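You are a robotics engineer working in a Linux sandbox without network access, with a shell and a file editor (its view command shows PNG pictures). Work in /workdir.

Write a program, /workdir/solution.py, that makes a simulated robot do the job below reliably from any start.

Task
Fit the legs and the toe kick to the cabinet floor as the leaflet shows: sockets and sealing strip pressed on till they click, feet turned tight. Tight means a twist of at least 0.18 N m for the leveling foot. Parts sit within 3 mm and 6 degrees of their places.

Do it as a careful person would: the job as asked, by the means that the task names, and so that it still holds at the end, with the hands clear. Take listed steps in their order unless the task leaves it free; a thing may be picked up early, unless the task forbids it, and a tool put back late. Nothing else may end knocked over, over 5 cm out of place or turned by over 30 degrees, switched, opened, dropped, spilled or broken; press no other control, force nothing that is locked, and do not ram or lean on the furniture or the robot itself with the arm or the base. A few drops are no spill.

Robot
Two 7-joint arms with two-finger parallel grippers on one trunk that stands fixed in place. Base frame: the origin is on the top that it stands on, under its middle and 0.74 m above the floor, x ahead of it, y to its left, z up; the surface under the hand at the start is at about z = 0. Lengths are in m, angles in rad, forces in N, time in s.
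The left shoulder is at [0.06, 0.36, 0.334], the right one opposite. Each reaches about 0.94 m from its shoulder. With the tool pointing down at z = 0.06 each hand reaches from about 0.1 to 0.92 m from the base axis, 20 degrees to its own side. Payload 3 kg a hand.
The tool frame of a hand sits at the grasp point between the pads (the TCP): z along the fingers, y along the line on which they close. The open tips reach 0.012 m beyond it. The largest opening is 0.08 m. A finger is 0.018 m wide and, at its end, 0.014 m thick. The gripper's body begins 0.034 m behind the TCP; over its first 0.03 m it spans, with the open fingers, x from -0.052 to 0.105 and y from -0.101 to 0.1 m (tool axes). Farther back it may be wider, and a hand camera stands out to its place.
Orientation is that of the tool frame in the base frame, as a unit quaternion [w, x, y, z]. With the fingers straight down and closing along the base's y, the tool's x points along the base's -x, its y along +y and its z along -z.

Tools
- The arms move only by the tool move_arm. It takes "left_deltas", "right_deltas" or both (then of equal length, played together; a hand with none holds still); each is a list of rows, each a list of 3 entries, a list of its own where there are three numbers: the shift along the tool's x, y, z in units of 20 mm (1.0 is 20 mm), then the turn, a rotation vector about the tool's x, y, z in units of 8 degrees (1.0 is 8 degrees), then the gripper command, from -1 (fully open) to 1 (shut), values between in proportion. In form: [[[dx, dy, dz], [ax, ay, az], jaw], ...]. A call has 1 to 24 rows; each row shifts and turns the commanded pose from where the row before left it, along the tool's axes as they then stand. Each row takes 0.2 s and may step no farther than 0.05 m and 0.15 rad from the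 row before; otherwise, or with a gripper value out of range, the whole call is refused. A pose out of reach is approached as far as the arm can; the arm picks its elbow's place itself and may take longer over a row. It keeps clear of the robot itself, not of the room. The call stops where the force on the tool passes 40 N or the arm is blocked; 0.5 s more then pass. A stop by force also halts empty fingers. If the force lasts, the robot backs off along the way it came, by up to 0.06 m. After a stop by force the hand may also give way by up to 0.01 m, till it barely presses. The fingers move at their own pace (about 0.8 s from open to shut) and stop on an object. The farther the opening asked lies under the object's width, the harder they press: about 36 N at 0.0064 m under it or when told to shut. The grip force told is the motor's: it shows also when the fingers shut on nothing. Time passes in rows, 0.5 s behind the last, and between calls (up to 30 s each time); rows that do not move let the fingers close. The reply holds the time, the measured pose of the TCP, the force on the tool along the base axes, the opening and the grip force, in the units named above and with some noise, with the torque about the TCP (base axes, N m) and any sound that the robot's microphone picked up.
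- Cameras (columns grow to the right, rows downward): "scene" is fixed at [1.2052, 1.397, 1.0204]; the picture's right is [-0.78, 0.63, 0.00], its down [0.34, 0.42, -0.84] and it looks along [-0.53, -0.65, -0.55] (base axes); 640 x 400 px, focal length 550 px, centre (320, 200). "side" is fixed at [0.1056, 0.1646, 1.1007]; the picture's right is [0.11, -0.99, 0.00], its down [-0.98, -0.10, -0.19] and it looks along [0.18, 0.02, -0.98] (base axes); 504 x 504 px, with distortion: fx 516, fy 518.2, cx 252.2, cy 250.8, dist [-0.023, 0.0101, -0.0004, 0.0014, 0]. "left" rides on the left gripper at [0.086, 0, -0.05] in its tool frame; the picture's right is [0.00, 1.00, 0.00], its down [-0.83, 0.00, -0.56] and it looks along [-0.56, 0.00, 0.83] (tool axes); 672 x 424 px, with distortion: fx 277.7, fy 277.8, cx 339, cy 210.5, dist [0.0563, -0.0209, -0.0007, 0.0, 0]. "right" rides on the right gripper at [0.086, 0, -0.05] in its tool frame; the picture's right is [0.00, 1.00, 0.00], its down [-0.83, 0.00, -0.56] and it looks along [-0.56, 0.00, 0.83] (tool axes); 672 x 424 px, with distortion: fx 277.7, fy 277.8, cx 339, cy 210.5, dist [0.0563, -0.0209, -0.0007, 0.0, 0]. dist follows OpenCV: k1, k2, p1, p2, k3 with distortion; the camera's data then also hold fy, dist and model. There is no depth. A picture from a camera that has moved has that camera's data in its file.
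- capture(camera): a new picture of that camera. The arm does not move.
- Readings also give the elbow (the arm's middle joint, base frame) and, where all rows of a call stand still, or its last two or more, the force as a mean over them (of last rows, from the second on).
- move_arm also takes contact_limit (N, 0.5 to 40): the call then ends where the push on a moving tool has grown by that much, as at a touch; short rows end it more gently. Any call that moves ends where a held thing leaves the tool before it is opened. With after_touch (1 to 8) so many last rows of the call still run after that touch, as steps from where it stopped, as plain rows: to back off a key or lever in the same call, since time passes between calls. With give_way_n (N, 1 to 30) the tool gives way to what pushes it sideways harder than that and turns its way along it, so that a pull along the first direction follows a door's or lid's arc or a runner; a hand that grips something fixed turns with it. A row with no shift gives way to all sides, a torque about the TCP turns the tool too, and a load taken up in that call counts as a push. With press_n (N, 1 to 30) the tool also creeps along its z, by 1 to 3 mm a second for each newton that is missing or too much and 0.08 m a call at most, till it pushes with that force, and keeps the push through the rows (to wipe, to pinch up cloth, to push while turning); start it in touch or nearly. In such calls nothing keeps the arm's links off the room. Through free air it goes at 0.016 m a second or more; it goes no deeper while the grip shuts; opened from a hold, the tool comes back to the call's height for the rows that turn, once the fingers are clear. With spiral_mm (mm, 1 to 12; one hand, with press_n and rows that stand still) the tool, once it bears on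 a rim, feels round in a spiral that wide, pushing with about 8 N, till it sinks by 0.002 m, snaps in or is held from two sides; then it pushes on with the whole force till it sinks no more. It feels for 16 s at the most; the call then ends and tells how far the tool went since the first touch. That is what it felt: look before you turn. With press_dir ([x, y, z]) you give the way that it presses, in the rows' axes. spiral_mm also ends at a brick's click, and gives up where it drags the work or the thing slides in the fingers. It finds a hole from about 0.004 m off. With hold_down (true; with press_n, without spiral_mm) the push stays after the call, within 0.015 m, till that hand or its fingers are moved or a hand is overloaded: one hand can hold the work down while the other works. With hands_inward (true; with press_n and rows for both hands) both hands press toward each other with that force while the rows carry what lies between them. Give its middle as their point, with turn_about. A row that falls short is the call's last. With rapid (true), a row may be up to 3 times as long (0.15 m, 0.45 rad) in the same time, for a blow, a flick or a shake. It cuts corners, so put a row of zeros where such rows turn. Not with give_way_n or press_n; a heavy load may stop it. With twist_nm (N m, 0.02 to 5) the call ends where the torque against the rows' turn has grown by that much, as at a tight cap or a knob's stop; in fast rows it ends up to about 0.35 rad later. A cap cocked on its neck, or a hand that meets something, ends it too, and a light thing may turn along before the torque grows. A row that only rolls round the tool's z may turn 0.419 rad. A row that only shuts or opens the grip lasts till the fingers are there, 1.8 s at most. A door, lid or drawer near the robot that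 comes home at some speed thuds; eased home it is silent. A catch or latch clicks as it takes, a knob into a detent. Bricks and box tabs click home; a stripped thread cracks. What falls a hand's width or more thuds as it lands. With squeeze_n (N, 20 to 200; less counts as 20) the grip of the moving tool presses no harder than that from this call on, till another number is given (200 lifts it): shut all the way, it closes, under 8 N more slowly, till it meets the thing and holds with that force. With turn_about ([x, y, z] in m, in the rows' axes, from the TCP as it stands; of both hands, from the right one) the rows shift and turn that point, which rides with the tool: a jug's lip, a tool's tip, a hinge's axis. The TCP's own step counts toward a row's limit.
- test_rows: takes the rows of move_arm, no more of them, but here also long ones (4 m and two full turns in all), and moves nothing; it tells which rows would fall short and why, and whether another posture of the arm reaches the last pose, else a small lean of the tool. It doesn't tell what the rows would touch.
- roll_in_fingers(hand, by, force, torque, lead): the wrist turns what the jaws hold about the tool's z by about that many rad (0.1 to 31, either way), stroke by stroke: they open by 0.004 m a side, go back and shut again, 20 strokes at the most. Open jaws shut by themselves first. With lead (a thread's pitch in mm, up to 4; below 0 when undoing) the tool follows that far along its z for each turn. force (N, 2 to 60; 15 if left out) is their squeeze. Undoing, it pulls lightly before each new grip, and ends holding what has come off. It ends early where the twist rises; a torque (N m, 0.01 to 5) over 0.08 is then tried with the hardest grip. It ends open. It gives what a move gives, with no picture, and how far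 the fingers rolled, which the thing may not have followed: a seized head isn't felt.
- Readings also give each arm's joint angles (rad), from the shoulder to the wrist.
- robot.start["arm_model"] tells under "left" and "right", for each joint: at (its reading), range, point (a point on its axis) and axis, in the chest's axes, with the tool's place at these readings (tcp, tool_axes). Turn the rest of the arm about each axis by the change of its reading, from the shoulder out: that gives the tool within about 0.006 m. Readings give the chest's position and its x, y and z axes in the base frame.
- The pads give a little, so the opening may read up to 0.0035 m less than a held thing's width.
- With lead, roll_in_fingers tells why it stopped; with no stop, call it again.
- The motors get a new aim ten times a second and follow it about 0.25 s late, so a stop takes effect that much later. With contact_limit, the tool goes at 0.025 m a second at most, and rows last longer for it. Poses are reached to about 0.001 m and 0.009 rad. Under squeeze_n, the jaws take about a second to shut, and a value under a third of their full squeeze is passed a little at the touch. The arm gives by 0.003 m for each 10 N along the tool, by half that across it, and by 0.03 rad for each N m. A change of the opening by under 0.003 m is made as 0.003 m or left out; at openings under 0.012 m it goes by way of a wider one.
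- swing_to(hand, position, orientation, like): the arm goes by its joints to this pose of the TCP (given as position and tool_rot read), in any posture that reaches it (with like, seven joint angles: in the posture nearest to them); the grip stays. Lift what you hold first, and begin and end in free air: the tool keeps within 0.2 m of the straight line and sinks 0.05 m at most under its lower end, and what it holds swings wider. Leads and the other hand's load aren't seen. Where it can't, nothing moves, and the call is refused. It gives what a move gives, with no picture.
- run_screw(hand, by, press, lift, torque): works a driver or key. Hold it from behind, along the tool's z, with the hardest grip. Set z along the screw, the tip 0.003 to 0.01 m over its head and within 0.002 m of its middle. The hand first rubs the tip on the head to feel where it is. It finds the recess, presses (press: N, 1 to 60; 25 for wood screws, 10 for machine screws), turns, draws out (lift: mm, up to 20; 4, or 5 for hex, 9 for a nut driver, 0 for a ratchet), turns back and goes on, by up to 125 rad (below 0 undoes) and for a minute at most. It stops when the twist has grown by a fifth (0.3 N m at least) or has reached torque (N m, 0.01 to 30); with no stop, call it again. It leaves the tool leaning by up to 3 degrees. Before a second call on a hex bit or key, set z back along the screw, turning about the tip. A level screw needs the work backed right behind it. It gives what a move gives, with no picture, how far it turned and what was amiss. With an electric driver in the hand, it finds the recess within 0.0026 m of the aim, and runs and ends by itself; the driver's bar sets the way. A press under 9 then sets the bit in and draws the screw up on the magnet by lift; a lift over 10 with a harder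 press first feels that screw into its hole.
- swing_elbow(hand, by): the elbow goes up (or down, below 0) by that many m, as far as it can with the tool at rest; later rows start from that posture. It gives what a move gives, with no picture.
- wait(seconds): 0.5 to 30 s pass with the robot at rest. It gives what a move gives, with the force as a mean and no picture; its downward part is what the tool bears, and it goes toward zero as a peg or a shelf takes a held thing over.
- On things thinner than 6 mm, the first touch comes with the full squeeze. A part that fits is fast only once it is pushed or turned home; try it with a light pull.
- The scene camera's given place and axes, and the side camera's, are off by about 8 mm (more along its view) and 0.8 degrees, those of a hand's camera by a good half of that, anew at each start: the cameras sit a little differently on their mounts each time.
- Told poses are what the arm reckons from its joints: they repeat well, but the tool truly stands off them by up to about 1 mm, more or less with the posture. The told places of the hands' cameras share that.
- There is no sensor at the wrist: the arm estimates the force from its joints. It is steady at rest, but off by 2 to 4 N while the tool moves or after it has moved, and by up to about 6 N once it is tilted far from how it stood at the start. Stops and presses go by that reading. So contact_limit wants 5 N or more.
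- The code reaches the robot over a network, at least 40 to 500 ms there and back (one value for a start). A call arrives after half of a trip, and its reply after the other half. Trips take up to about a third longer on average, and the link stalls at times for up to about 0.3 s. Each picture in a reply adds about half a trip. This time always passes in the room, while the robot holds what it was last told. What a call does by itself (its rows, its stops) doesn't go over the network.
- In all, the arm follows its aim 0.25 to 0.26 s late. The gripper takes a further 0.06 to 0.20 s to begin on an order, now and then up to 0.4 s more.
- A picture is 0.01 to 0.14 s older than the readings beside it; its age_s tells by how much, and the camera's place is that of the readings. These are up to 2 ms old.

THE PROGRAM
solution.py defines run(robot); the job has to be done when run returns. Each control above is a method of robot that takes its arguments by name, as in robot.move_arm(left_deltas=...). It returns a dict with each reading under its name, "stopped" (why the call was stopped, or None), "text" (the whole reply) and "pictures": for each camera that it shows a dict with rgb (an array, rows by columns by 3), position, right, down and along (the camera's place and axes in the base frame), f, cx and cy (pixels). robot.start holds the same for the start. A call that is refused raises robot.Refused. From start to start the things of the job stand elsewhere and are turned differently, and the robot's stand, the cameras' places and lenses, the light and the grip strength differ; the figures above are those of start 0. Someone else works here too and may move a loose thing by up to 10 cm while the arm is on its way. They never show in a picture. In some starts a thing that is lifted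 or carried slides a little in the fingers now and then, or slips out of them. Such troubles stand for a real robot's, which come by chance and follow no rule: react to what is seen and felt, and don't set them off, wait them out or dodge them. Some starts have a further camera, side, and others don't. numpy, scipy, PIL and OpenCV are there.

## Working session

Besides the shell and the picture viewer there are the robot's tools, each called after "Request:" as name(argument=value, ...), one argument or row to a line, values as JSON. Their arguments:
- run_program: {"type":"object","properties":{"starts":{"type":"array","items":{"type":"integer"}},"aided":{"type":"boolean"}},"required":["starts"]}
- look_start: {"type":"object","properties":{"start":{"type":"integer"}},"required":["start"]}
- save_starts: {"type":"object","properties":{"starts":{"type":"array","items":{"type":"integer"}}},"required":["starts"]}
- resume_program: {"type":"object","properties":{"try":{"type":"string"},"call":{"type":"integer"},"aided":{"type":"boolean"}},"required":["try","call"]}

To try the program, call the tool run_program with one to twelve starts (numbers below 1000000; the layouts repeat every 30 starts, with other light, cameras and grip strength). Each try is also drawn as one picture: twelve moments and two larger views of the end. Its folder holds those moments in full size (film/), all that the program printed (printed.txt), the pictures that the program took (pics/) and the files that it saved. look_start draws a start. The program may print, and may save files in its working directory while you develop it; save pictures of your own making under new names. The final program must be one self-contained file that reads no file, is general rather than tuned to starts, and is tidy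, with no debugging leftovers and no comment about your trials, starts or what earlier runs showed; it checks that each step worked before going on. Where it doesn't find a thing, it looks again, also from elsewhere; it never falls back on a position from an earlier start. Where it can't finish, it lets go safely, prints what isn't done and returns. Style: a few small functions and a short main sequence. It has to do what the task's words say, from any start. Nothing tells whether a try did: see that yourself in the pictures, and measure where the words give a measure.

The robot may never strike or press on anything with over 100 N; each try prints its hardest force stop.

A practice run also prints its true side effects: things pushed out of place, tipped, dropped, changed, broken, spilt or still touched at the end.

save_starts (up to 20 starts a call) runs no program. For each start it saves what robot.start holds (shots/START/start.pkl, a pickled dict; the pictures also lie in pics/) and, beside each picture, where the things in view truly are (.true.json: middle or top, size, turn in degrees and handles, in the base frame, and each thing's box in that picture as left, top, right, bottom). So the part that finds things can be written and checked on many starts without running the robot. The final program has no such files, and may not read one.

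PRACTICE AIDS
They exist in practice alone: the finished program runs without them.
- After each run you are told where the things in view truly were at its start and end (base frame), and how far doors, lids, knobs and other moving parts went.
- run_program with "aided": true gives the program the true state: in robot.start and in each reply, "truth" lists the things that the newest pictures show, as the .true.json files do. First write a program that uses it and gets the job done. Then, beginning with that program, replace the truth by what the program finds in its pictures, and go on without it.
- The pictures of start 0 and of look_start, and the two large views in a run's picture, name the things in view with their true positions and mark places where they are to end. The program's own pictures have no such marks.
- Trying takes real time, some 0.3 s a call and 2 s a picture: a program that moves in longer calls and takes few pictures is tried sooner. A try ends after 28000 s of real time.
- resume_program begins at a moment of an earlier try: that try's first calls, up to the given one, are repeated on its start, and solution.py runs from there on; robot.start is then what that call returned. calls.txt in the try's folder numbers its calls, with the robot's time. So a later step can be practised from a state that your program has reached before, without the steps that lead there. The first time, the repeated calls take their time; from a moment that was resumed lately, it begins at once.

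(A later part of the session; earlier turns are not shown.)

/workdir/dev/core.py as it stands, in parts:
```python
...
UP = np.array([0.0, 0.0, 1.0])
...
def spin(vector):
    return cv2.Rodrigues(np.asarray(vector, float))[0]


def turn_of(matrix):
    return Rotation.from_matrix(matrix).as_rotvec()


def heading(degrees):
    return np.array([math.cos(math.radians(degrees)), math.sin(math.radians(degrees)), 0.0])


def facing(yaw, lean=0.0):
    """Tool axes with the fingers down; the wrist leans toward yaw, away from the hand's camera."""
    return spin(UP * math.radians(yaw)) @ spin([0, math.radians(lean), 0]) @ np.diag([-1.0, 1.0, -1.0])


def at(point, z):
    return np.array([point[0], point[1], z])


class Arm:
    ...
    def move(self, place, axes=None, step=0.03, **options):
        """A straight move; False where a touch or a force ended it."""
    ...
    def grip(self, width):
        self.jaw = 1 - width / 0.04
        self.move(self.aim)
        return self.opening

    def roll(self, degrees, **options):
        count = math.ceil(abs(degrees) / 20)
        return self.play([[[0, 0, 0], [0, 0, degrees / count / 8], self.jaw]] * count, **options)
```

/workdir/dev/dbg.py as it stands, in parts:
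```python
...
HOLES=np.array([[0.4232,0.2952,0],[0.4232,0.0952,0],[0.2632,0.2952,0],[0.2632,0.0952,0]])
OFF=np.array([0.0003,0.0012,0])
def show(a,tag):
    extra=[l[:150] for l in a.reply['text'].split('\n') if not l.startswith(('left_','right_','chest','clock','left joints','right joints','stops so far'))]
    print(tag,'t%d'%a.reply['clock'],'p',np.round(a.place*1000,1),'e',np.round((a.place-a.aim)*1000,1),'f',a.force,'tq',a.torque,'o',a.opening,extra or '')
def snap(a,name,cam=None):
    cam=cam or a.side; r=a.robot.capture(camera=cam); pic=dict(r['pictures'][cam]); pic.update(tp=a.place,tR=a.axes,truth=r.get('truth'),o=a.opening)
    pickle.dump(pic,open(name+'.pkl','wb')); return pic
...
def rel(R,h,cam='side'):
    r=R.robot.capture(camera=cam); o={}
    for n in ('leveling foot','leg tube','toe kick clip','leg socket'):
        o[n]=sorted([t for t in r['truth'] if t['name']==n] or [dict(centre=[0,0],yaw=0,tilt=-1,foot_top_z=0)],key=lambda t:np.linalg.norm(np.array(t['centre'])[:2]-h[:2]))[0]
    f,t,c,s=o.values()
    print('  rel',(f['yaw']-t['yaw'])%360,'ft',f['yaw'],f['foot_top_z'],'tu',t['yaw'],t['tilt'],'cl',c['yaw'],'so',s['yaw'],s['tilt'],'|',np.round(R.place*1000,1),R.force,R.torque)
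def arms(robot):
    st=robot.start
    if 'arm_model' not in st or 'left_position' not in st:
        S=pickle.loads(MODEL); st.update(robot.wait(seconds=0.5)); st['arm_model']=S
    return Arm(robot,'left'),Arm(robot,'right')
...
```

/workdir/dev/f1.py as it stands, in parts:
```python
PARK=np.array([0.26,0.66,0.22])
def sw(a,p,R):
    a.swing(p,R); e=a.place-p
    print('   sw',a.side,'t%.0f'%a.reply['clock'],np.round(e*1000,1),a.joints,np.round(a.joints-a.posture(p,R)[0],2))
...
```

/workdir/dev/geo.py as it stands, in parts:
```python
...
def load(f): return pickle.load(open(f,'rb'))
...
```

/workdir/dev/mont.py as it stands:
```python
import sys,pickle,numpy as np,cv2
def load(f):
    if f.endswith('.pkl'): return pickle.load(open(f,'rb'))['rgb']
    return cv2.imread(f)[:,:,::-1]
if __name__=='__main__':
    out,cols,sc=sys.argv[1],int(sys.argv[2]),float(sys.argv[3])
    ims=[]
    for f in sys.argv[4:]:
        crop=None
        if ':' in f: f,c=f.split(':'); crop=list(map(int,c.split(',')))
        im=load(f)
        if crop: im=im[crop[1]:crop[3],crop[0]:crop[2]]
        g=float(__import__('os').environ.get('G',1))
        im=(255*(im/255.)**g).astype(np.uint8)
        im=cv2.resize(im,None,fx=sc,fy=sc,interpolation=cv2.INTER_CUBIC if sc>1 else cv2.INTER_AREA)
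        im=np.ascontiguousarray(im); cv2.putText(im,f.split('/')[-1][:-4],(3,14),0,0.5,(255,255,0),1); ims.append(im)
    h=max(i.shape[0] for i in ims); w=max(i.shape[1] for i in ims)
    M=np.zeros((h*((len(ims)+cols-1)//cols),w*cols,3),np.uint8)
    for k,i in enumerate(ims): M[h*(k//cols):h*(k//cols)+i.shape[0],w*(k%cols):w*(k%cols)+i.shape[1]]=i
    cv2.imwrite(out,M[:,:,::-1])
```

View /workdir/start0/pics/000_scene.png

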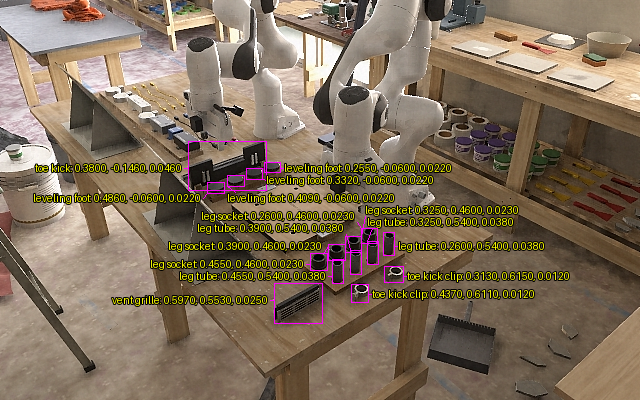

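View /workdir/start0/pics/000_side.png

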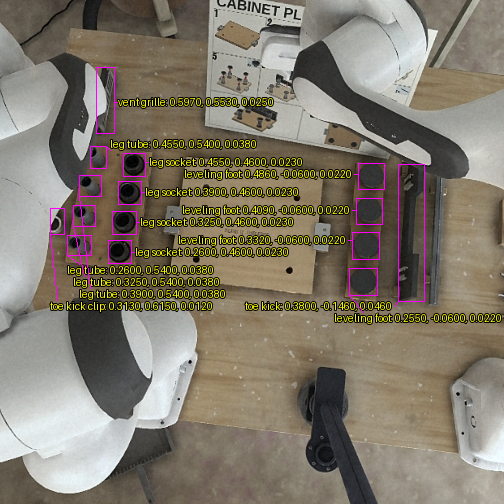

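```bash
cd /workdir; ls runs/003_start0 runs/004_start0 runs/011_start0 runs/012_start0 runs/014_start0 | head -150; tail -5 runs/029_start0/calls.txt; cat runs/029_start0/printed.txt | cut -c1-400 | tail -30
```

```text
runs/003_start0:
calls.txt
film
film.png
l_clip.pkl
l_floor.pkl
l_leaf1.pkl
l_leaf2.pkl
l_leaf3.pkl
l_top.pkl
pics
printed.txt
r_in.pkl
r_in2.pkl
r_in3.pkl
r_out.pkl
r_top.pkl
r_top1.pkl
r_top2.pkl
solution.py

runs/004_start0:
calls.txt
clip_side.pkl
clip_top.pkl
film
film.png
gr_end.pkl
gr_side.pkl
gr_side2.pkl
kick_slot.pkl
leaf0.pkl
leaf1.pkl
leaf2.pkl
leaf3.pkl
leaf4.pkl
pics
printed.txt
sock_side.pkl
solution.py
strip_end.pkl

runs/011_start0:
calls.txt
film
film.png
pics
printed.txt
sock_over0.pkl
sock_over1.pkl
sock_over2.pkl
sock_over3.pkl
sock_pick0.pkl
sock_pick1.pkl
sock_pick2.pkl
sock_pick3.pkl
solution.py
tube_over0.pkl
tube_over1.pkl
tube_over2.pkl
tube_over3.pkl
tube_pick0.pkl
tube_pick1.pkl
tube_pick2.pkl
tube_pick3.pkl
tubes.pkl

runs/012_start0:
calls.txt
clip_in0.pkl
clip_in1.pkl
clip_over0.pkl
clip_over1.pkl
clip_pick0.pkl
clip_pick1.pkl
clips.pkl
film
film.png
pics
printed.txt
solution.py

runs/014_start0:
calls.txt
film
film.png
foot_over.pkl
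foot_pick.pkl
foot_side.pkl
foot_side3.pkl
pics
printed.txt
solution.py
466 749.2 s move_arm
467 750.9 s move_arm
468 752.1 s move_arm
469 753.6 s move_arm
470 756.4 s move_arm
                                  ~~~~~~~~~^^^^^^^^^^^^^
  File "solution.py", line 116, in move
    return all(self.play(rows[i:i + 24], **options) for i in range(0, count, 24))
  File "solution.py", line 116, in <genexpr>
    return all(self.play(rows[i:i + 24], **options) for i in range(0, count, 24))
               ~~~~~~~~~^^^^^^^^^^^^^^^^^^^^^^^^^^^
  File "solution.py", line 106, in play
    raise Trouble(f"the {self.side} arm fell short: "+self.reply["text"])
<run_path>.Trouble: the right arm fell short: clock: 756.4
left_position: [0.2597, 0.6599, 0.2203]
left_tool_rot: [0.293, 0.65, -0.304, 0.631]
left_contact_force: [0.6, 1.2, 0.9]
left_torque: [-0.18, 0.19, 0.01]
left_opening: 0.0703
left_finger_force: 0.1
left_joint angles: [-1.215, 0.346, -0.258, 2.299, 0.888, 1.943, 0.325]
left_elbow: [0.1039, 0.5378, 0.604]
right_position: [0.2634, 0.2969, 0.1602]
right_tool_rot: [-0.089, 0.413, 0.906, -0.001]
right_contact_force: [-0.5, 2.6, -0.7]
right_torque: [-0.41, 0.0, -0.02]
right_opening: 0.0262
right_finger_force: 0.0
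right_joint angles: [0.97, 0.634, 0.312, 1.656, -0.007, 0.864, 2.084]
right_elbow: [0.1811, -0.139, 0.5419]
right hand out of reach, approached as far as the arm can: row 8 (row 8: the arm would meet the other arm; short by 0.0 m and 0.122 rad)
right joints allow a turn about the tool's z of: [0.0, -6.283]
chest position: [0.0001, 0.0, 0.334]
chest axes: [[1.0, 0.0, 0.0], [0.0, 1.0, 0.0], [0.0, 0.0, 1.0]]
stops so far: 2, the hardest at 40 N
```

```bash
cd /workdir/runs; G=0.7 python3 ../dev/mont.py /tmp/a.png 3 0.9 004_start0/leaf0.pkl 004_start0/leaf1.pkl 004_start0/leaf2.pkl 004_start0/leaf3.pkl 004_start0/leaf4.pkl 004_start0/strip_end.pkl 004_start0/kick_slot.pkl 003_start0/r_top.pkl 003_start0/r_out.pkl
```

```text
(no output)
```

View /tmp/a.png

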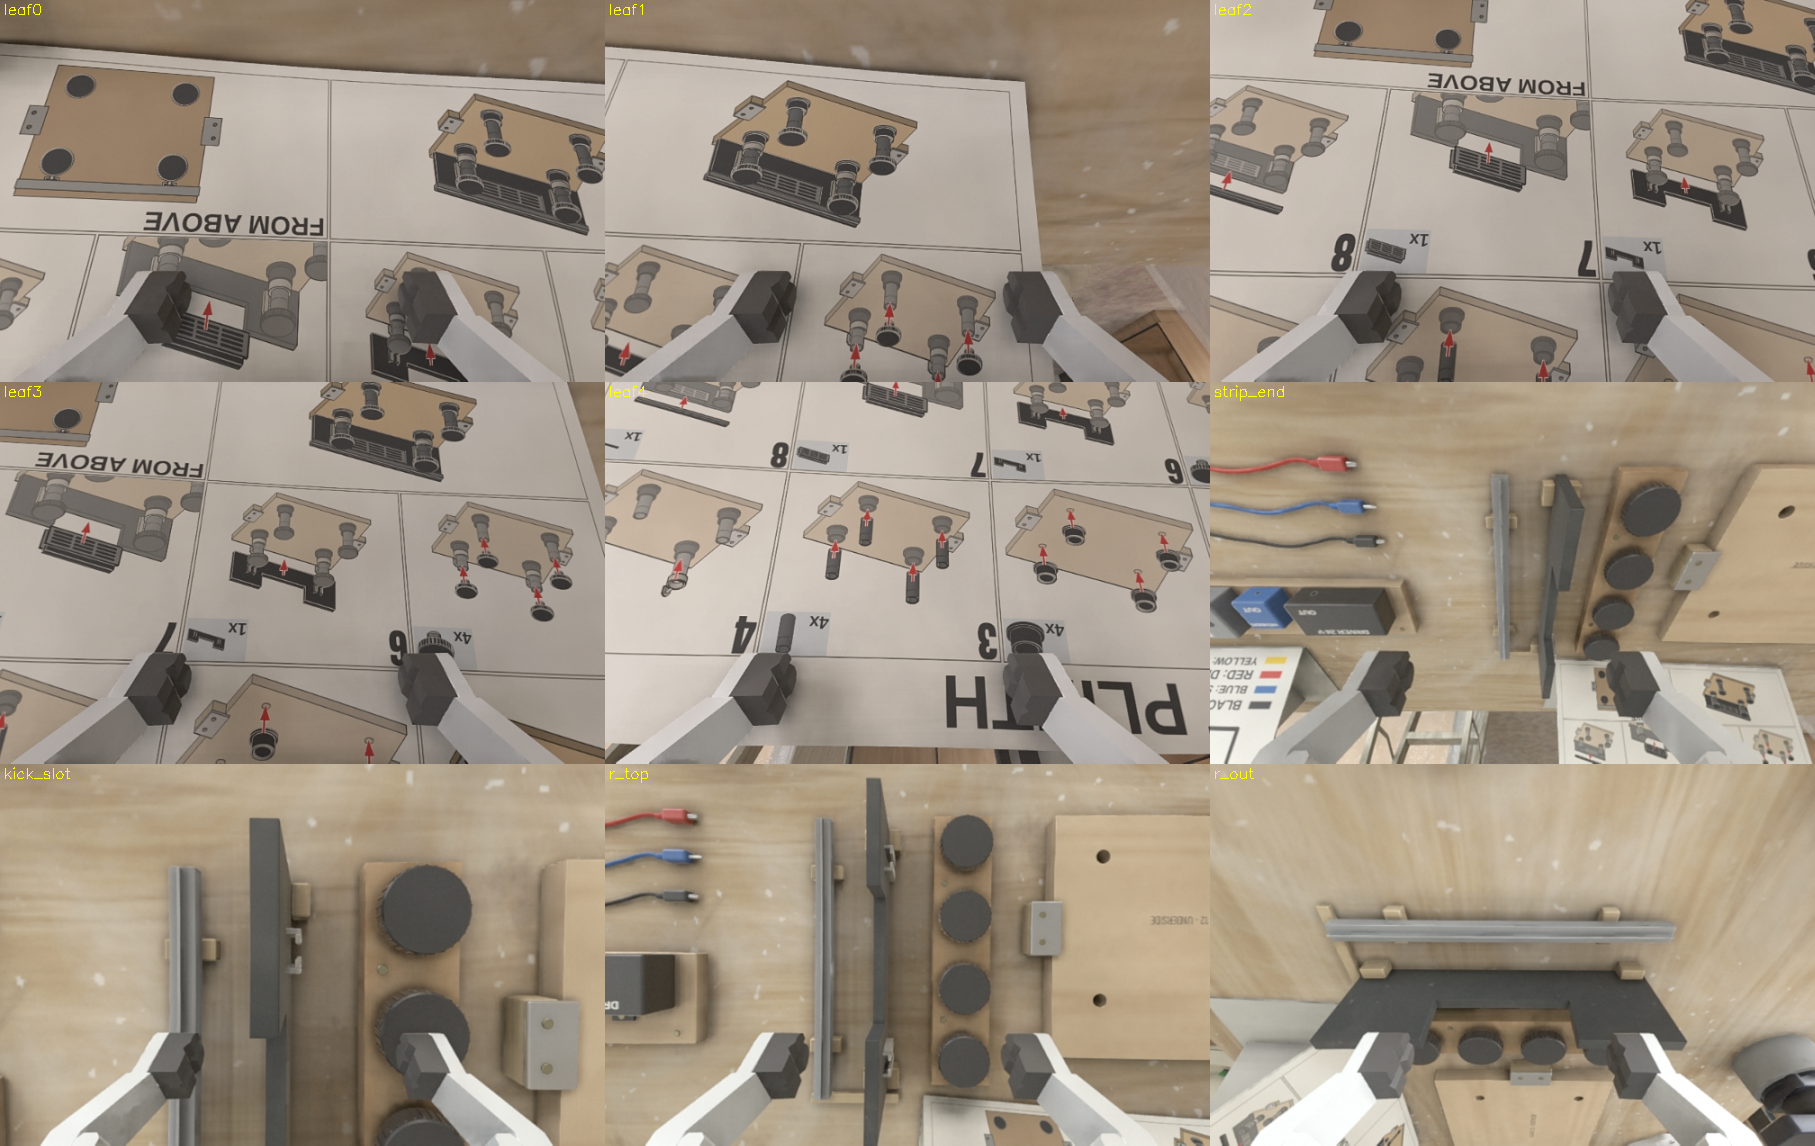

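```bash
cd /workdir; tail -12 runs/029_start0/calls.txt; cat > dev/f4.py <<'EOF'
def test(a,p,R):
    rows=[[(a.axes.T@(p-a.place)/0.02).tolist(),(turn_of(a.axes.T@R)/np.radians(8)).tolist(),a.jaw]]
    return a.robot.test_rows(**{a.side+'_deltas':rows})
def troll(a,deg):
    n=12; rows=[[[0,0,0],[0,0,deg/8/n],a.jaw]]*n
    return a.robot.test_rows(**{a.side+'_deltas':rows})['text']
def run(robot):
    L,R=arms(robot); R.jaw=1-0.026/0.04
    h=HOLES[2]+OFF
    show(R,'now'); print(R.joints)
    R.move(at(h,0.17),facing(0,0)); print(R.joints)
    for p,D in ((PARK,facing(130,88)),([0.2,0.8,0.35],facing(130,0)),([0.0,0.85,0.35],facing(100,0)),([-0.2,0.75,0.45],facing(120,0)),([0.45,0.75,0.35],facing(45,0))):
        try: sw(L,np.array(p),D)
        except Exception as e: print(e); continue
        print(p,L.reply['left_elbow']); print('  ',troll(R,-240)[:600]); print('  ',troll(R,60)[:400])
EOF
cat dev/core.py dev/dbg.py dev/f1.py dev/f4.py > solution.py
```

```text
459 733.2 s move_arm
460 734.8 s move_arm
461 736.8 s move_arm
462 739.5 s move_arm
463 741.2 s swing_to
464 745.3 s move_arm
465 747.2 s move_arm
466 749.2 s move_arm
467 750.9 s move_arm
468 752.1 s move_arm
469 753.6 s move_arm
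470 756.4 s move_arm
```

Request:
resume_program(
  try="029_start0",
  call=469,
  aided=true,
)

```text
start 0: the program ran to its end; ended at 771 s after 16 calls; force stops 0; side effects: none; picture: runs/030_start0/film.png
truly, at the start (base frame, m): leg tube middle [0.26, 0.54, 0.038], turned 0.0 degrees; leg tube middle [0.325, 0.54, 0.038], turned 0.0 degrees; leg tube middle [0.39, 0.54, 0.038], turned 0.0 degrees; leg tube middle [0.455, 0.54, 0.038], turned 0.0 degrees; toe kick clip middle [0.313, 0.615, 0.012], turned -90.0 degrees; toe kick clip middle [0.437, 0.611, 0.012], turned -78.0 degrees; toe kick middle [0.38, -0.146, 0.046], turned -180.0 degrees; vent grille middle [0.597, 0.553, 0.025], turned 0.0 degrees; leg socket middle [0.26, 0.46, 0.023], turned 0.0 degrees; leveling foot middle [0.255, -0.06, 0.022], turned 0.0 degrees; leg socket middle [0.325, 0.46, 0.023], turned 0.0 degrees; leveling foot middle [0.332, -0.06, 0.022], turned 0.0 degrees; leg socket middle [0.39, 0.46, 0.023], turned 0.0 degrees; leveling foot middle [0.409, -0.06, 0.022], turned 0.0 degrees; leg socket middle [0.455, 0.46, 0.023], turned 0.0 degrees; leveling foot middle [0.486, -0.06, 0.022], turned 0.0 degrees
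truly, at the end (base frame, m): leg tube middle [0.263, 0.095, 0.061], turned 111.0 degrees; leg tube middle [0.263, 0.296, 0.061], turned 0.0 degrees; leg tube middle [0.423, 0.095, 0.061], turned 122.0 degrees; leg tube middle [0.423, 0.295, 0.061], turned 154.0 degrees; toe kick clip middle [0.432, 0.095, 0.057], turned -95.0 degrees; toe kick clip middle [0.432, 0.295, 0.057], turned -93.0 degrees; toe kick middle [0.38, -0.146, 0.046], turned -180.0 degrees; vent grille middle [0.597, 0.553, 0.025], turned 0.0 degrees; leg socket middle [0.263, 0.095, 0.026], turned -62.0 degrees; leveling foot middle [0.263, 0.095, 0.1], turned 170.0 degrees; leg socket middle [0.263, 0.295, 0.026], turned -59.0 degrees; leveling foot middle [0.263, 0.296, 0.112], turned -90.0 degrees; leg socket middle [0.423, 0.095, 0.026], turned -62.0 degrees; leveling foot middle [0.423, 0.095, 0.1], turned -178.0 degrees; leg socket middle [0.423, 0.295, 0.026], turned -63.0 degrees; leveling foot middle [0.423, 0.295, 0.1], turned -104.0 degrees
now t753 p [263.6 296.9 159.6] e [0. 0. 0.] f [-1.3 -0.4  0.1] tq [-0.13 -0.09  0.12] o 0.0262 
[ 0.845  0.716  0.475  1.557 -0.131  1.007  1.304]
[ 0.909  0.641  0.429  1.635 -0.307  0.929  1.445]
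   sw left t756 [-0.5 -0.1  0.3] [-1.215  0.346 -0.26   2.299  0.888  1.943  0.325] [ 0.02  0.   -0.02 -0.    0.    0.01 -0.01]
[0.26 0.66 0.22] [0.1039, 0.538, 0.6041]
   right hand would fall short: row 4, 5, 6, 7, 8, 9, 10, 11, 12 (row 4: the arm would meet the other arm; short by 0.0 m and 0.314 rad; no clear posture reaches the last pose from here; it does with the tool turned by [0.122, 0.227, 0.0] rad about the base axes)
   right hand would fall short: row 8, 9, 10, 11, 12 (row 8: the arm would meet the other arm; short by 0.0 m and 0.07 rad; another posture of the arm reaches the last pose)
swing refused [0.2  0.8  0.35]
the left arm met something on its way
   sw left t760 [0.1 0.3 0.2] [-1.62  -0.173 -0.07   2.218 -0.012  1.098  0.065] [ 0.07  0.   -0.07 -0.   -0.01  0.    0.01]
[0.0, 0.85, 0.35] [0.053, 0.3858, 0.66]
   every row is in reach
   right hand would fall short: row 11, 12 (row 11: the arm would meet the other arm; short by 0.0 m and 0.087 rad; another posture of the arm reaches the last pose)
   sw left t763 [-0.4 -0.3  0.3] [-2.149 -0.295 -0.009  2.086 -0.005  1.347 -0.061] [ 0.01 -0.   -0.01  0.   -0.01 -0.    0.  ]
[-0.2, 0.75, 0.45] [0.066, 0.349, 0.6601]
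   every row is in reach
   every row is in reach
swing refused [0.45 0.75 0.35]
   sw left t770 [0.2 0.5 0.2] [-1.48  -0.003  0.693  2.025  0.002  1.117  0.002] [-0.69 -0.    0.69  0.    0.   -0.    0.  ]
[0.45, 0.75, 0.35] [0.118, 0.4171, 0.65]
   right hand would fall short: row 12 (row 12: the arm would meet the other arm; short by 0.0 m and 0.314 rad; another posture of the arm reaches the last pose)
   right hand would fall short: row 10, 11, 12 (row 10: the arm would meet the other arm; short by 0.0 m and 0.07 rad; another posture of the arm reaches the last pose)
```

```bash
cd /workdir; cat > dev/f5.py <<'EOF'
def run(robot):
    L,R=arms(robot); R.jaw=1-0.026/0.04
    h=HOLES[2]+OFF
    z=0.142
    for k in range(8):
        if k==0: R.roll(-200); print(R.joints,R.axes)
        R.move(at(h,z+0.008),facing(200)); R.move(at(h,z-0.003),step=0.004)
        R.roll(220,press_n=12)
        done=R.place[2]<0.132 and z-R.place[2]<0.001; z=R.place[2]; show(R,'st')
        R.move(R.aim+0.015*UP); R.aim,R.aim_axes=R.place,R.axes
        if done: rel(R,h); break
        R.roll(-220); R.move(at(h,z+0.01),facing(200))
    R.move(at(h,0.2),facing(0)); R.roll(-95)
    sw(R,np.array([0.3,0.0,0.25]),facing(95,-15))
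    sw(L,np.array([0.3,0.6,0.25]),facing(75,88))
    yaw=75; hl=HOLES[2]; d=heading(yaw); H=facing(yaw,88); t=at(hl,0.08)+0.003*d
    T=lambda a: facing(yaw+a,-15)
    L.grip(0.07); L.move(at(t,0.2)+0.03*d,H); print(L.joints); L.move(t+0.012*d); L.move(t,step=0.004); L.grip(0); show(L,'hold')
    R.grip(0.07); R.move(at(h,0.19)-0.06*d,T(20))
    R.move(at(h,0.14)-0.006*d); R.move(at(h,0.115),step=0.01); R.grip(0); show(R,'top'); rel(R,h); t0=R.reply['left_torque'][2]
    for a in range(12,-30,-8):
        R.move(R.aim,T(a)); tq=t0-R.reply['left_torque'][2]; print('   tq %.2f'%tq,end=''); rel(R,h)
        if tq>0.45: break
    R.grip(0.07); L.grip(0.07); R.move(at(h,0.14)-0.006*d); R.move(at(h,0.19)-0.06*d); print(R.joints); R.move(np.array([0.3,0.0,0.25])); L.move(t+0.012*d); L.move(at(t,0.2)+0.03*d); L.move(PARK,facing(130,88)); sw(L,PARK,facing(130,88)); rel(R,h)
EOF
cat dev/core.py dev/dbg.py dev/f1.py dev/f5.py > solution.py; cat runs/030_start0/calls.txt | tail -18
```

```text
466 748.7 s move_arm
467 750.4 s move_arm
468 751.6 s move_arm
469 753.1 s move_arm
470 754.5 s move_arm
471 755.6 s swing_to
472 756.0 s test_rows
473 756.3 s test_rows
474 758.3 s move_arm
475 760.4 s swing_to
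476 760.8 s test_rows
477 761.1 s test_rows
478 763.2 s swing_to
479 763.6 s test_rows
480 763.9 s test_rows
481 769.6 s move_arm
482 770.0 s test_rows
483 770.3 s test_rows
```

View /workdir/runs/030_start0/film.png

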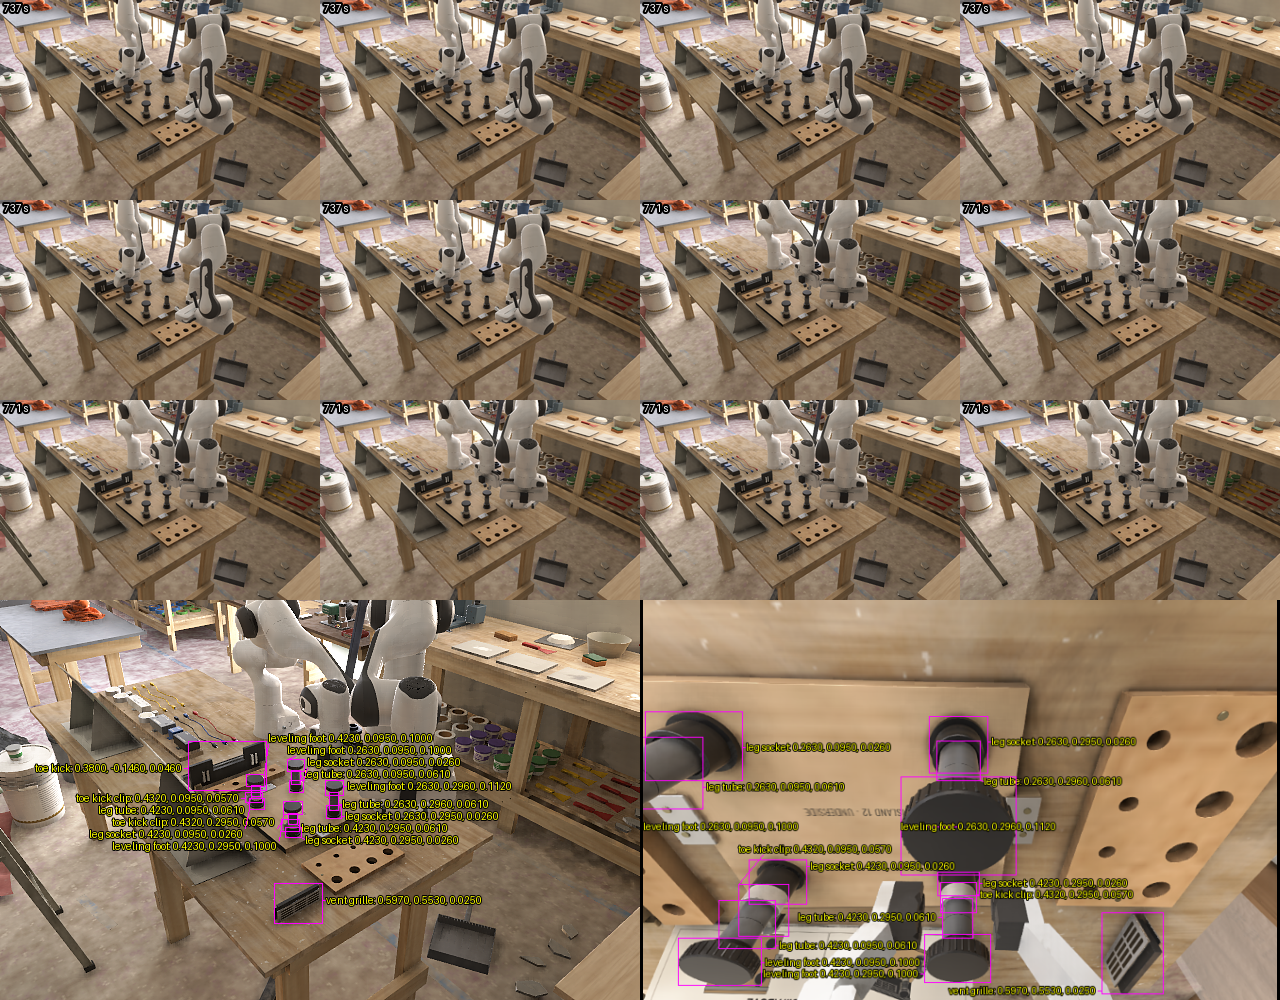

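Request:
resume_program(
  try="030_start0",
  call=475,
  aided=true,
)

```text
start 0: the program crashed; ended at 830 s after 38 calls; force stops 0; side effects: none; picture: runs/031_start0/film.png
truly, at the start (base frame, m): leg tube middle [0.26, 0.54, 0.038], turned 0.0 degrees; leg tube middle [0.325, 0.54, 0.038], turned 0.0 degrees; leg tube middle [0.39, 0.54, 0.038], turned 0.0 degrees; leg tube middle [0.455, 0.54, 0.038], turned 0.0 degrees; toe kick clip middle [0.313, 0.615, 0.012], turned -90.0 degrees; toe kick clip middle [0.437, 0.611, 0.012], turned -78.0 degrees; toe kick middle [0.38, -0.146, 0.046], turned -180.0 degrees; vent grille middle [0.597, 0.553, 0.025], turned 0.0 degrees; leg socket middle [0.26, 0.46, 0.023], turned 0.0 degrees; leveling foot middle [0.255, -0.06, 0.022], turned 0.0 degrees; leg socket middle [0.325, 0.46, 0.023], turned 0.0 degrees; leveling foot middle [0.332, -0.06, 0.022], turned 0.0 degrees; leg socket middle [0.39, 0.46, 0.023], turned 0.0 degrees; leveling foot middle [0.409, -0.06, 0.022], turned 0.0 degrees; leg socket middle [0.455, 0.46, 0.023], turned 0.0 degrees; leveling foot middle [0.486, -0.06, 0.022], turned 0.0 degrees
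truly, at the end (base frame, m): leg tube middle [0.263, 0.095, 0.061], turned 111.0 degrees; leg tube middle [0.263, 0.295, 0.061], turned 143.0 degrees; leg tube middle [0.423, 0.095, 0.061], turned 122.0 degrees; leg tube middle [0.423, 0.295, 0.061], turned 154.0 degrees; toe kick clip middle [0.432, 0.095, 0.057], turned -95.0 degrees; toe kick clip middle [0.432, 0.295, 0.057], turned -93.0 degrees; toe kick middle [0.38, -0.146, 0.046], turned -180.0 degrees; vent grille middle [0.597, 0.553, 0.025], turned 0.0 degrees; leg socket middle [0.263, 0.095, 0.026], turned -62.0 degrees; leveling foot middle [0.263, 0.095, 0.1], turned 170.0 degrees; leg socket middle [0.263, 0.295, 0.026], turned -61.0 degrees; leveling foot middle [0.263, 0.295, 0.1], turned 76.0 degrees; leg socket middle [0.423, 0.095, 0.026], turned -62.0 degrees; leveling foot middle [0.423, 0.095, 0.1], turned -178.0 degrees; leg socket middle [0.423, 0.295, 0.026], turned -63.0 degrees; leveling foot middle [0.423, 0.295, 0.1], turned -104.0 degrees
1.808] [[ 0.935  0.354 -0.007]
 [ 0.354 -0.935  0.005]
 [-0.005 -0.007 -1.   ]]
st t768 p [263.9 297.2 140. ] e [0. 0. 0.] f [-1.5 -3.6  9.7] tq [-0.37 -0.03  0.1 ] o 0.0268 
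st t780 p [263.6 295.8 137.3] e [0. 0. 0.] f [-1.3 -1.5 11.1] tq [-0.5   0.09  0.04] o 0.0268 
st t791 p [264.  296.6 135.9] e [0. 0. 0.] f [-0.4 -4.1  8.8] tq [-0.31  0.02 -0.03] o 0.0268 
st t802 p [263.8 296.6 133.2] e [0. 0. 0.] f [-2.4 -4.6 13.4] tq [-0.44 -0.01  0.05] o 0.027 
st t813 p [263.9 296.5 130.8] e [0. 0. 0.] f [-0.8 -3.4  9.8] tq [-0.49 -0.09  0.13] o 0.027 
st t825 p [266.4 296.  130.7] e [0. 0. 0.] f [ 2.5 -4.8 13.9] tq [-0.32  0.14  0.1 ] o 0.0268 
  rel 293.0 ft 76.0 [0.081, 0.119] tu 143.0 0 cl -93.0 so -61.0 0 | [264.1 295.7 138.9] [ 1.4 -0.9  1. ] [0.03 0.13 0.14]
Traceback (most recent call last):
  File "solution.py", line 196, in run
    R.move(at(h,0.2),facing(0)); R.roll(-95)
                                 ~~~~~~^^^^^
  File "solution.py", line 125, in roll
    return self.play([[[0, 0, 0], [0, 0, degrees / count / 8], self.jaw]] * count, **options)
           ~~~~~~~~~^^^^^^^^^^^^^^^^^^^^^^^^^^^^^^^^^^^^^^^^^^^^^^^^^^^^^^^^^^^^^^^^^^^^^^^^^
  File "solution.py", line 106, in play
    raise Trouble(f"the {self.side} arm fell short: "+self.reply["text"])
<run_path>.Trouble: the right arm fell short: clock: 829.6
left_position: [0.0005, 0.8502, 0.3497]
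left_tool_rot: [0.0, 0.767, -0.642, 0.0]
left_contact_force: [-1.0, 0.6, 2.4]
left_torque: [0.0, 0.09, -0.03]
left_opening: 0.08
left_finger_force: 0.1
left_joint angles: [-1.618, -0.175, -0.07, 2.22, -0.014, 1.094, 0.068]
left_elbow: [0.053, 0.386, 0.6599]
right_position: [0.2625, 0.2963, 0.1997]
right_tool_rot: [0.002, -0.31, 0.951, 0.003]
right_contact_force: [-0.7, 0.1, 0.0]
right_torque: [-0.09, -0.07, -0.07]
right_opening: 0.0262
right_finger_force: 0.0
right_joint angles: [1.066, 0.567, 0.244, 1.628, -0.159, 0.96, 0.735]
right_elbow: [0.157, -0.1431, 0.558]
right hand out of reach, approached as far as the arm can: row 3 (row 3: the arm would meet the other arm; short by 0.0 m and 0.332 rad)
right joints allow a turn about the tool's z of: [1.396, 0.0]
chest position: [0.0001, 0.0, 0.334]
chest axes: [[1.0, 0.0, 0.0], [0.0, 1.0, 0.0], [0.0, 0.0, 1.0]]
stops so far: 3, the hardest at 40 N
```

```bash
cd /workdir; python3 -c "
import pickle,numpy as np
for s in range(20):
    st=pickle.load(open(f'shots/{s}/start.pkl','rb'))
    print(s,st['chest position'],st['arm_model']['left']['point'][0],st['arm_model']['right']['point'][0],st['left_position'],st['right_position'],list(st['pictures']))
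print(st.keys())
"; tail -8 runs/031_start0/calls.txt
```

```text
0 [0.0001, 0.0, 0.334] [0.06, 0.36, 0.0] [0.06, -0.36, 0.0] [0.4284, 0.5512, 0.2677] [0.5583, 0.0968, 0.2966] ['scene', 'right', 'left', 'side']
1 [0.0, -0.0001, 0.3339] [0.06, 0.36, 0.0] [0.06, -0.36, 0.0] [0.3665, 0.5431, 0.2805] [0.5458, 0.0062, 0.2421] ['scene', 'right', 'left', 'side']
2 [0.0, 0.0001, 0.3339] [0.06, 0.36, 0.0] [0.06, -0.36, 0.0] [0.3456, 0.4242, 0.2969] [0.6037, 0.0081, 0.2763] ['scene', 'right', 'left', 'side']
3 [-0.0001, -0.0, 0.334] [0.06, 0.36, 0.0] [0.06, -0.36, 0.0] [0.3321, 0.4767, 0.2947] [0.5588, 0.0422, 0.3364] ['scene', 'right', 'left', 'side']
4 [0.0001, -0.0001, 0.334] [0.06, 0.36, 0.0] [0.06, -0.36, 0.0] [0.3971, 0.5416, 0.2675] [0.5757, 0.0316, 0.2903] ['scene', 'right', 'left', 'side']
5 [-0.0002, 0.0001, 0.334] [0.06, 0.36, 0.0] [0.06, -0.36, 0.0] [0.4246, 0.5206, 0.2761] [0.4761, 0.0942, 0.2685] ['scene', 'right', 'left', 'side']
6 [0.0, 0.0001, 0.3341] [0.06, 0.36, 0.0] [0.06, -0.36, 0.0] [0.4298, 0.5165, 0.344] [0.6187, 0.0164, 0.3335] ['scene', 'right', 'left', 'side']
7 [-0.0001, -0.0, 0.3341] [0.06, 0.36, 0.0] [0.06, -0.36, 0.0] [0.4541, 0.4951, 0.2546] [0.6134, 0.0518, 0.3121] ['scene', 'right', 'left', 'side']
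8 [0.0002, 0.0001, 0.334] [0.06, 0.36, 0.0] [0.06, -0.36, 0.0] [0.4627, 0.4869, 0.3026] [0.4851, 0.0206, 0.3333] ['scene', 'right', 'left', 'side']
9 [0.0001, -0.0001, 0.3341] [0.06, 0.36, 0.0] [0.06, -0.36, 0.0] [0.3295, 0.4523, 0.3465] [0.5927, 0.0569, 0.3241] ['scene', 'right', 'left', 'side']
10 [0.0, 0.0, 0.334] [0.06, 0.36, 0.0] [0.06, -0.36, 0.0] [0.3381, 0.52, 0.3255] [0.5545, 0.022, 0.3439] ['scene', 'right', 'left', 'side']
11 [-0.0, 0.0, 0.3341] [0.06, 0.36, 0.0] [0.06, -0.36, 0.0] [0.35, 0.4556, 0.3376] [0.5488, 0.1084, 0.3321] ['scene', 'right', 'left', 'side']
12 [-0.0, -0.0002, 0.3339] [0.06, 0.36, 0.0] [0.06, -0.36, 0.0] [0.3231, 0.4505, 0.3199] [0.5779, 0.116, 0.2522] ['scene', 'right', 'left', 'side']
13 [0.0001, 0.0, 0.334] [0.06, 0.36, 0.0] [0.06, -0.36, 0.0] [0.3853, 0.5743, 0.3164] [0.5562, 0.0621, 0.3266] ['scene', 'right', 'left', 'side']
14 [-0.0001, -0.0001, 0.334] [0.06, 0.36, 0.0] [0.06, -0.36, 0.0] [0.3731, 0.558, 0.2515] [0.6571, 0.0036, 0.2908] ['scene', 'right', 'left', 'side']
15 [0.0001, -0.0001, 0.334] [0.06, 0.36, 0.0] [0.06, -0.36, 0.0] [0.4205, 0.4929, 0.3508] [0.6061, 0.0635, 0.3063] ['scene', 'right', 'left', 'side']
16 [0.0002, 0.0001, 0.334] [0.06, 0.36, 0.0] [0.06, -0.36, 0.0] [0.4399, 0.5083, 0.3347] [0.5281, 0.0082, 0.3489] ['scene', 'right', 'left', 'side']
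17 [0.0, 0.0001, 0.3342] [0.06, 0.36, 0.0] [0.06, -0.36, 0.0] [0.4497, 0.4958, 0.246] [0.5288, 0.087, 0.2829] ['scene', 'right', 'left', 'side']
18 [0.0001, 0.0001, 0.334] [0.06, 0.36, 0.0] [0.06, -0.36, 0.0] [0.363, 0.5188, 0.3284] [0.5856, 0.0204, 0.2592] ['scene', 'right', 'left', 'side']
19 [0.0002, 0.0001, 0.3341] [0.06, 0.36, 0.0] [0.06, -0.36, 0.0] [0.3831, 0.4929, 0.2409] [0.617, 0.0279, 0.3362] ['scene', 'right', 'left', 'side']
dict_keys(['stopped', 'text', 'clock', 'left_position', 'left_tool_rot', 'left_contact_force', 'left_torque', 'left_opening', 'left_finger_force', 'left_joint angles', 'left_elbow', 'right_position', 'right_tool_rot', 'right_contact_force', 'right_torque', 'right_opening', 'right_finger_force', 'right_joint angles', 'right_elbow', 'chest position', 'chest axes', 'pictures', 'arm_model'])
506 819.0 s move_arm
507 820.1 s move_arm
508 821.5 s move_arm
509 825.1 s move_arm
510 826.1 s move_arm
511 826.5 s capture
512 828.1 s move_arm
513 829.6 s move_arm
```

```bash
cd /workdir; cat > dev/f6.py <<'EOF'
def test(a,p,R):
    rows=[[(a.axes.T@(p-a.place)/0.02).tolist(),(turn_of(a.axes.T@R)/np.radians(8)).tolist(),a.jaw]]
    return a.robot.test_rows(**{a.side+'_deltas':rows})['text'][:300]
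def run(robot):
    L,R=arms(robot); R.jaw=1-0.026/0.04
    h=HOLES[2]+OFF
    R.move(np.array([0.32,0.1,0.22]))
    sw(R,np.array([0.3,0.0,0.25]),facing(95,-15))
    yaw=75; hl=HOLES[2]; d=heading(yaw); H=facing(yaw,88); t=at(hl,0.08)+0.003*d
    sw(L,PARK,facing(130,88))
    T=lambda a: facing(yaw+a,-15)
    L.grip(0.07); L.move(at(t,0.2)+0.03*d,H); print(L.joints); L.move(t+0.012*d); L.move(t,step=0.004); L.grip(0); show(L,'hold'); print(L.joints,L.reply['left_elbow'])
    for y in (140,115,95,75,55,35,0,-40):
        for l in (-15,-25):
            D=spin(-np.cross(UP,d)*np.radians(-l))@facing(y)
            print(y,l,test(R,at(h,0.115),facing(y,l)),'|',test(R,at(h,0.14),facing(y,l)))
EOF
cat dev/core.py dev/dbg.py dev/f1.py dev/f6.py > solution.py
```

```text
(no output)
```

Request:
resume_program(
  try="031_start0",
  call=512,
  aided=true,
)

```text
start 0: the program ran to its end; ended at 857 s after 40 calls; force stops 0; side effects: plinth leg1 is still touched; picture: runs/032_start0/film.png
truly, at the start (base frame, m): leg tube middle [0.26, 0.54, 0.038], turned 0.0 degrees; leg tube middle [0.325, 0.54, 0.038], turned 0.0 degrees; leg tube middle [0.39, 0.54, 0.038], turned 0.0 degrees; leg tube middle [0.455, 0.54, 0.038], turned 0.0 degrees; toe kick clip middle [0.313, 0.615, 0.012], turned -90.0 degrees; toe kick clip middle [0.437, 0.611, 0.012], turned -78.0 degrees; toe kick middle [0.38, -0.146, 0.046], turned -180.0 degrees; vent grille middle [0.597, 0.553, 0.025], turned 0.0 degrees; leg socket middle [0.26, 0.46, 0.023], turned 0.0 degrees; leveling foot middle [0.255, -0.06, 0.022], turned 0.0 degrees; leg socket middle [0.325, 0.46, 0.023], turned 0.0 degrees; leveling foot middle [0.332, -0.06, 0.022], turned 0.0 degrees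; leg socket middle [0.39, 0.46, 0.023], turned 0.0 degrees; leveling foot middle [0.409, -0.06, 0.022], turned 0.0 degrees; leg socket middle [0.455, 0.46, 0.023], turned 0.0 degrees; leveling foot middle [0.486, -0.06, 0.022], turned 0.0 degrees
truly, at the end (base frame, m): leg tube middle [0.263, 0.095, 0.061], turned 111.0 degrees; leg tube middle [0.263, 0.295, 0.061], turned 143.0 degrees; leg tube middle [0.423, 0.095, 0.061], turned 122.0 degrees; leg tube middle [0.423, 0.295, 0.061], turned 154.0 degrees; toe kick clip middle [0.432, 0.095, 0.057], turned -95.0 degrees; toe kick clip middle [0.432, 0.295, 0.057], turned -93.0 degrees; toe kick middle [0.38, -0.146, 0.046], turned -180.0 degrees; vent grille middle [0.597, 0.553, 0.025], turned 0.0 degrees; leg socket middle [0.263, 0.095, 0.026], turned -62.0 degrees; leveling foot middle [0.263, 0.095, 0.1], turned 170.0 degrees; leg socket middle [0.263, 0.295, 0.026], turned -61.0 degrees; leveling foot middle [0.264, 0.295, 0.1], turned 76.0 degrees; leg socket middle [0.423, 0.095, 0.026], turned -62.0 degrees; leveling foot middle [0.423, 0.095, 0.1], turned -178.0 degrees; leg socket middle [0.423, 0.295, 0.026], turned -63.0 degrees; leveling foot middle [0.423, 0.295, 0.1], turned -104.0 degrees
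) | right hand would fall short: row 1 (row 1: the arm would meet the other arm; short by 0.017 m and 0.052 rad; no clear posture reaches the last pose from here; it does with the tool turned by [0.209, 0.14, 0.07] rad about the base axes)
35 -25 right hand would fall short: row 1 (row 1: the arm would meet the other arm; short by 0.024 m and 0.087 rad; no clear posture reaches the last pose from here; it does with the tool turned by [0.035, 0.244, 0.07] rad about the base axes) | right hand would fall short: row 1 (row 1: the arm would meet the other arm; short by 0.025 m and 0.087 rad; no clear posture reaches the last pose from here; it does with the tool turned by [0.035, 0.244, 0.07] rad about the base axes)
0 -15 right hand would fall short: row 1 (row 1: the arm would meet the other arm; short by 0.051 m and 0.262 rad; no clear posture reaches the last pose from here; it does with the tool turned by [0.175, 0.192, 0.052] rad about the base axes) | right hand would fall short: row 1 (row 1: the arm would meet the other arm; short by 0.048 m and 0.244 rad; no clear posture reaches the last pose from here; it does with the tool turned by [0.175, 0.192, 0.052] rad about the base axes)
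0 -25 right hand would fall short: row 1 (row 1: the arm would meet the other arm; short by 0.068 m and 0.349 rad; no clear posture reaches the last pose from here; it does with the tool turned by [0.332, 0.367, 0.157] rad about the base axes) | right hand would fall short: row 1 (row 1: the arm would meet the other arm; short by 0.065 m and 0.349 rad; no clear posture reaches the last pose from here; it does with the tool turned by [0.332, 0.367, 0.157] rad about the base axes)
-40 -15 right hand would fall short: row 1 (row 1: the arm would meet the other arm; short by 0.075 m and 0.541 rad; no clear posture reaches the last pose from here; it does with the tool turned by [0.332, 0.401, 0.0] rad about the base axes) | right hand would fall short: row 1 (row 1: the arm would meet the other arm; short by 0.07 m and 0.506 rad; no clear posture reaches the last pose from here; it does with the tool turned by [0.332, 0.401, 0.0] rad about the base axes)
-40 -25 right hand would fall short: row 1 (row 1: the arm would meet the other arm; short by 0.102 m and 0.733 rad; no clear posture reaches the last pose from here) | right hand would fall short: row 1 (row 1: the arm would meet the other arm; short by 0.096 m and 0.716 rad; no clear posture reaches the last pose from here)
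```

```bash
cd /workdir; sed 's/right hand would fall short: row 1 (row 1: the arm would meet the other arm;//g' runs/032_start0/printed.txt | cut -c1-330
```

```text
   sw right t834 [-0.1 -0.3 -0.2] [ 0.953 -0.304  0.002  2.691  0.318  0.574 -0.958] [ 0.02 -0.   -0.02  0.   -0.01 -0.    0.  ]
   sw left t837 [ 0.2 -0.4 -0.3] [-1.225  0.346 -0.248  2.3    0.887  1.937  0.328] [ 0.01  0.   -0.01 -0.    0.    0.   -0.  ]
[-0.728  0.103  0.133  2.759  0.723  1.738  0.197]
hold t846 p [264.3 297.9  79.2] e [ 0.3 -0.2 -0.8] f [1.4 0.9 0.5] tq [-0.28  0.33 -0.02] o 0.0268 
[-0.702  0.546  0.187  2.674  0.771  1.417  0.021] [0.2479, 0.499, 0.5618]
140 -15 every row is in reach | every row is in reach
140 -25 every row is in reach | every row is in reach
115 -15 every row is in reach | every row is in reach
115 -25 every row is in reach | every row is in reach
95 -15 every row is in reach | every row is in reach
95 -25 every row is in reach | every row is in reach
75 -15 every row is in reach | every row is in reach
75 -25 every row is in reach | every row is in reach
55 -15 every row is in reach | every row is in reach
55 -25 every row is in reach | every row is in reach
35 -15  short by 0.018 m and 0.052 rad; no clear posture reaches the last pose from here; it does with the tool turned by [0.035, 0.262, 0.052] rad about the base axes) |  short by 0.017 m and 0.052 rad; no clear posture reaches the last pose from here; it does with the tool turned by [0.209, 0.14, 0.07] rad about the base axes)
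35 -25  short by 0.024 m and 0.087 rad; no clear posture reaches the last pose from here; it does with the tool turned by [0.035, 0.244, 0.07] rad about the base axes) |  short by 0.025 m and 0.087 rad; no clear posture reaches the last pose from here; it does with the tool turned by [0.035, 0.244, 0.07] rad about the base axes)
0 -15  short by 0.051 m and 0.262 rad; no clear posture reaches the last pose from here; it does with the tool turned by [0.175, 0.192, 0.052] rad about the base axes) |  short by 0.048 m and 0.244 rad; no clear posture reaches the last pose from here; it does with the tool turned by [0.175, 0.192, 0.052] rad about the base axes
0 -25  short by 0.068 m and 0.349 rad; no clear posture reaches the last pose from here; it does with the tool turned by [0.332, 0.367, 0.157] rad about the base axes) |  short by 0.065 m and 0.349 rad; no clear posture reaches the last pose from here; it does with the tool turned by [0.332, 0.367, 0.157] rad about the base axes
-40 -15  short by 0.075 m and 0.541 rad; no clear posture reaches the last pose from here; it does with the tool turned by [0.332, 0.401, 0.0] rad about the base axes) |  short by 0.07 m and 0.506 rad; no clear posture reaches the last pose from here; it does with the tool turned by [0.332, 0.401, 0.0] rad about the base axes)
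-40 -25  short by 0.102 m and 0.733 rad; no clear posture reaches the last pose from here) |  short by 0.096 m and 0.716 rad; no clear posture reaches the last pose from here)
```

```bash
cd /workdir; grep -n "test_rows" runs/032_start0/calls.txt | head -2; cat > dev/f7.py <<'EOF'
def run(robot):
    L,R=arms(robot); R.jaw=1-0.026/0.04; L.jaw=1.0
    h=HOLES[2]+OFF
    yaw=75; hl=HOLES[2]; d=heading(yaw); H=facing(yaw,88); t=at(hl,0.08)+0.003*d
    T=lambda a: facing(yaw+a,-15)
    R.grip(0.07); R.move(at(h,0.19)-0.06*d,T(35))
    R.move(at(h,0.14)-0.006*d); R.move(at(h,0.115),step=0.01); R.grip(0); show(R,'top'); rel(R,h); t0=R.reply['left_torque'][2]
    for a in range(27,-20,-8):
        R.move(R.aim,T(a)); tq=t0-R.reply['left_torque'][2]; print('   tq %.2f'%tq,end=''); rel(R,h)
        if tq>0.45: break
    R.grip(0.07); L.grip(0.07); R.move(at(h,0.14)-0.006*d); R.move(at(h,0.19)-0.06*d); print(R.joints); R.move(np.array([0.3,0.0,0.25])); L.move(t+0.012*d); L.move(at(t,0.2)+0.03*d); L.move(PARK,facing(130,88)); sw(L,PARK,facing(130,88)); rel(R,h)
    sw(L,np.array([0.3,0.7,0.35]),facing(60,0))
    for i,(p,D) in enumerate((([0.45,0.195,0.2],facing(0,20)),([0.43,0.095,0.16],facing(180,10)),([0.43,0.295,0.16],facing(180,10)),([0.43,0.195,0.2],facing(180,20)))):
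        try: sw(R,np.array(p),D); snap(R,'legs%d'%i)
        except Exception as e: print(e)
EOF
cat dev/core.py dev/dbg.py dev/f1.py dev/f7.py > solution.py
```

```text
472:472 756.0 s test_rows
473:473 756.3 s test_rows
```

```bash
cd /workdir; sed -n '510,524p' runs/032_start0/calls.txt
```

```text
510 826.1 s move_arm
511 826.5 s capture
512 828.1 s move_arm
513 830.4 s move_arm
514 834.3 s swing_to
515 836.8 s swing_to
516 838.2 s move_arm
517 841.5 s move_arm
518 843.4 s move_arm
519 844.9 s move_arm
520 846.3 s move_arm
521 846.6 s test_rows
522 847.0 s test_rows
523 847.4 s test_rows
524 847.7 s test_rows
```

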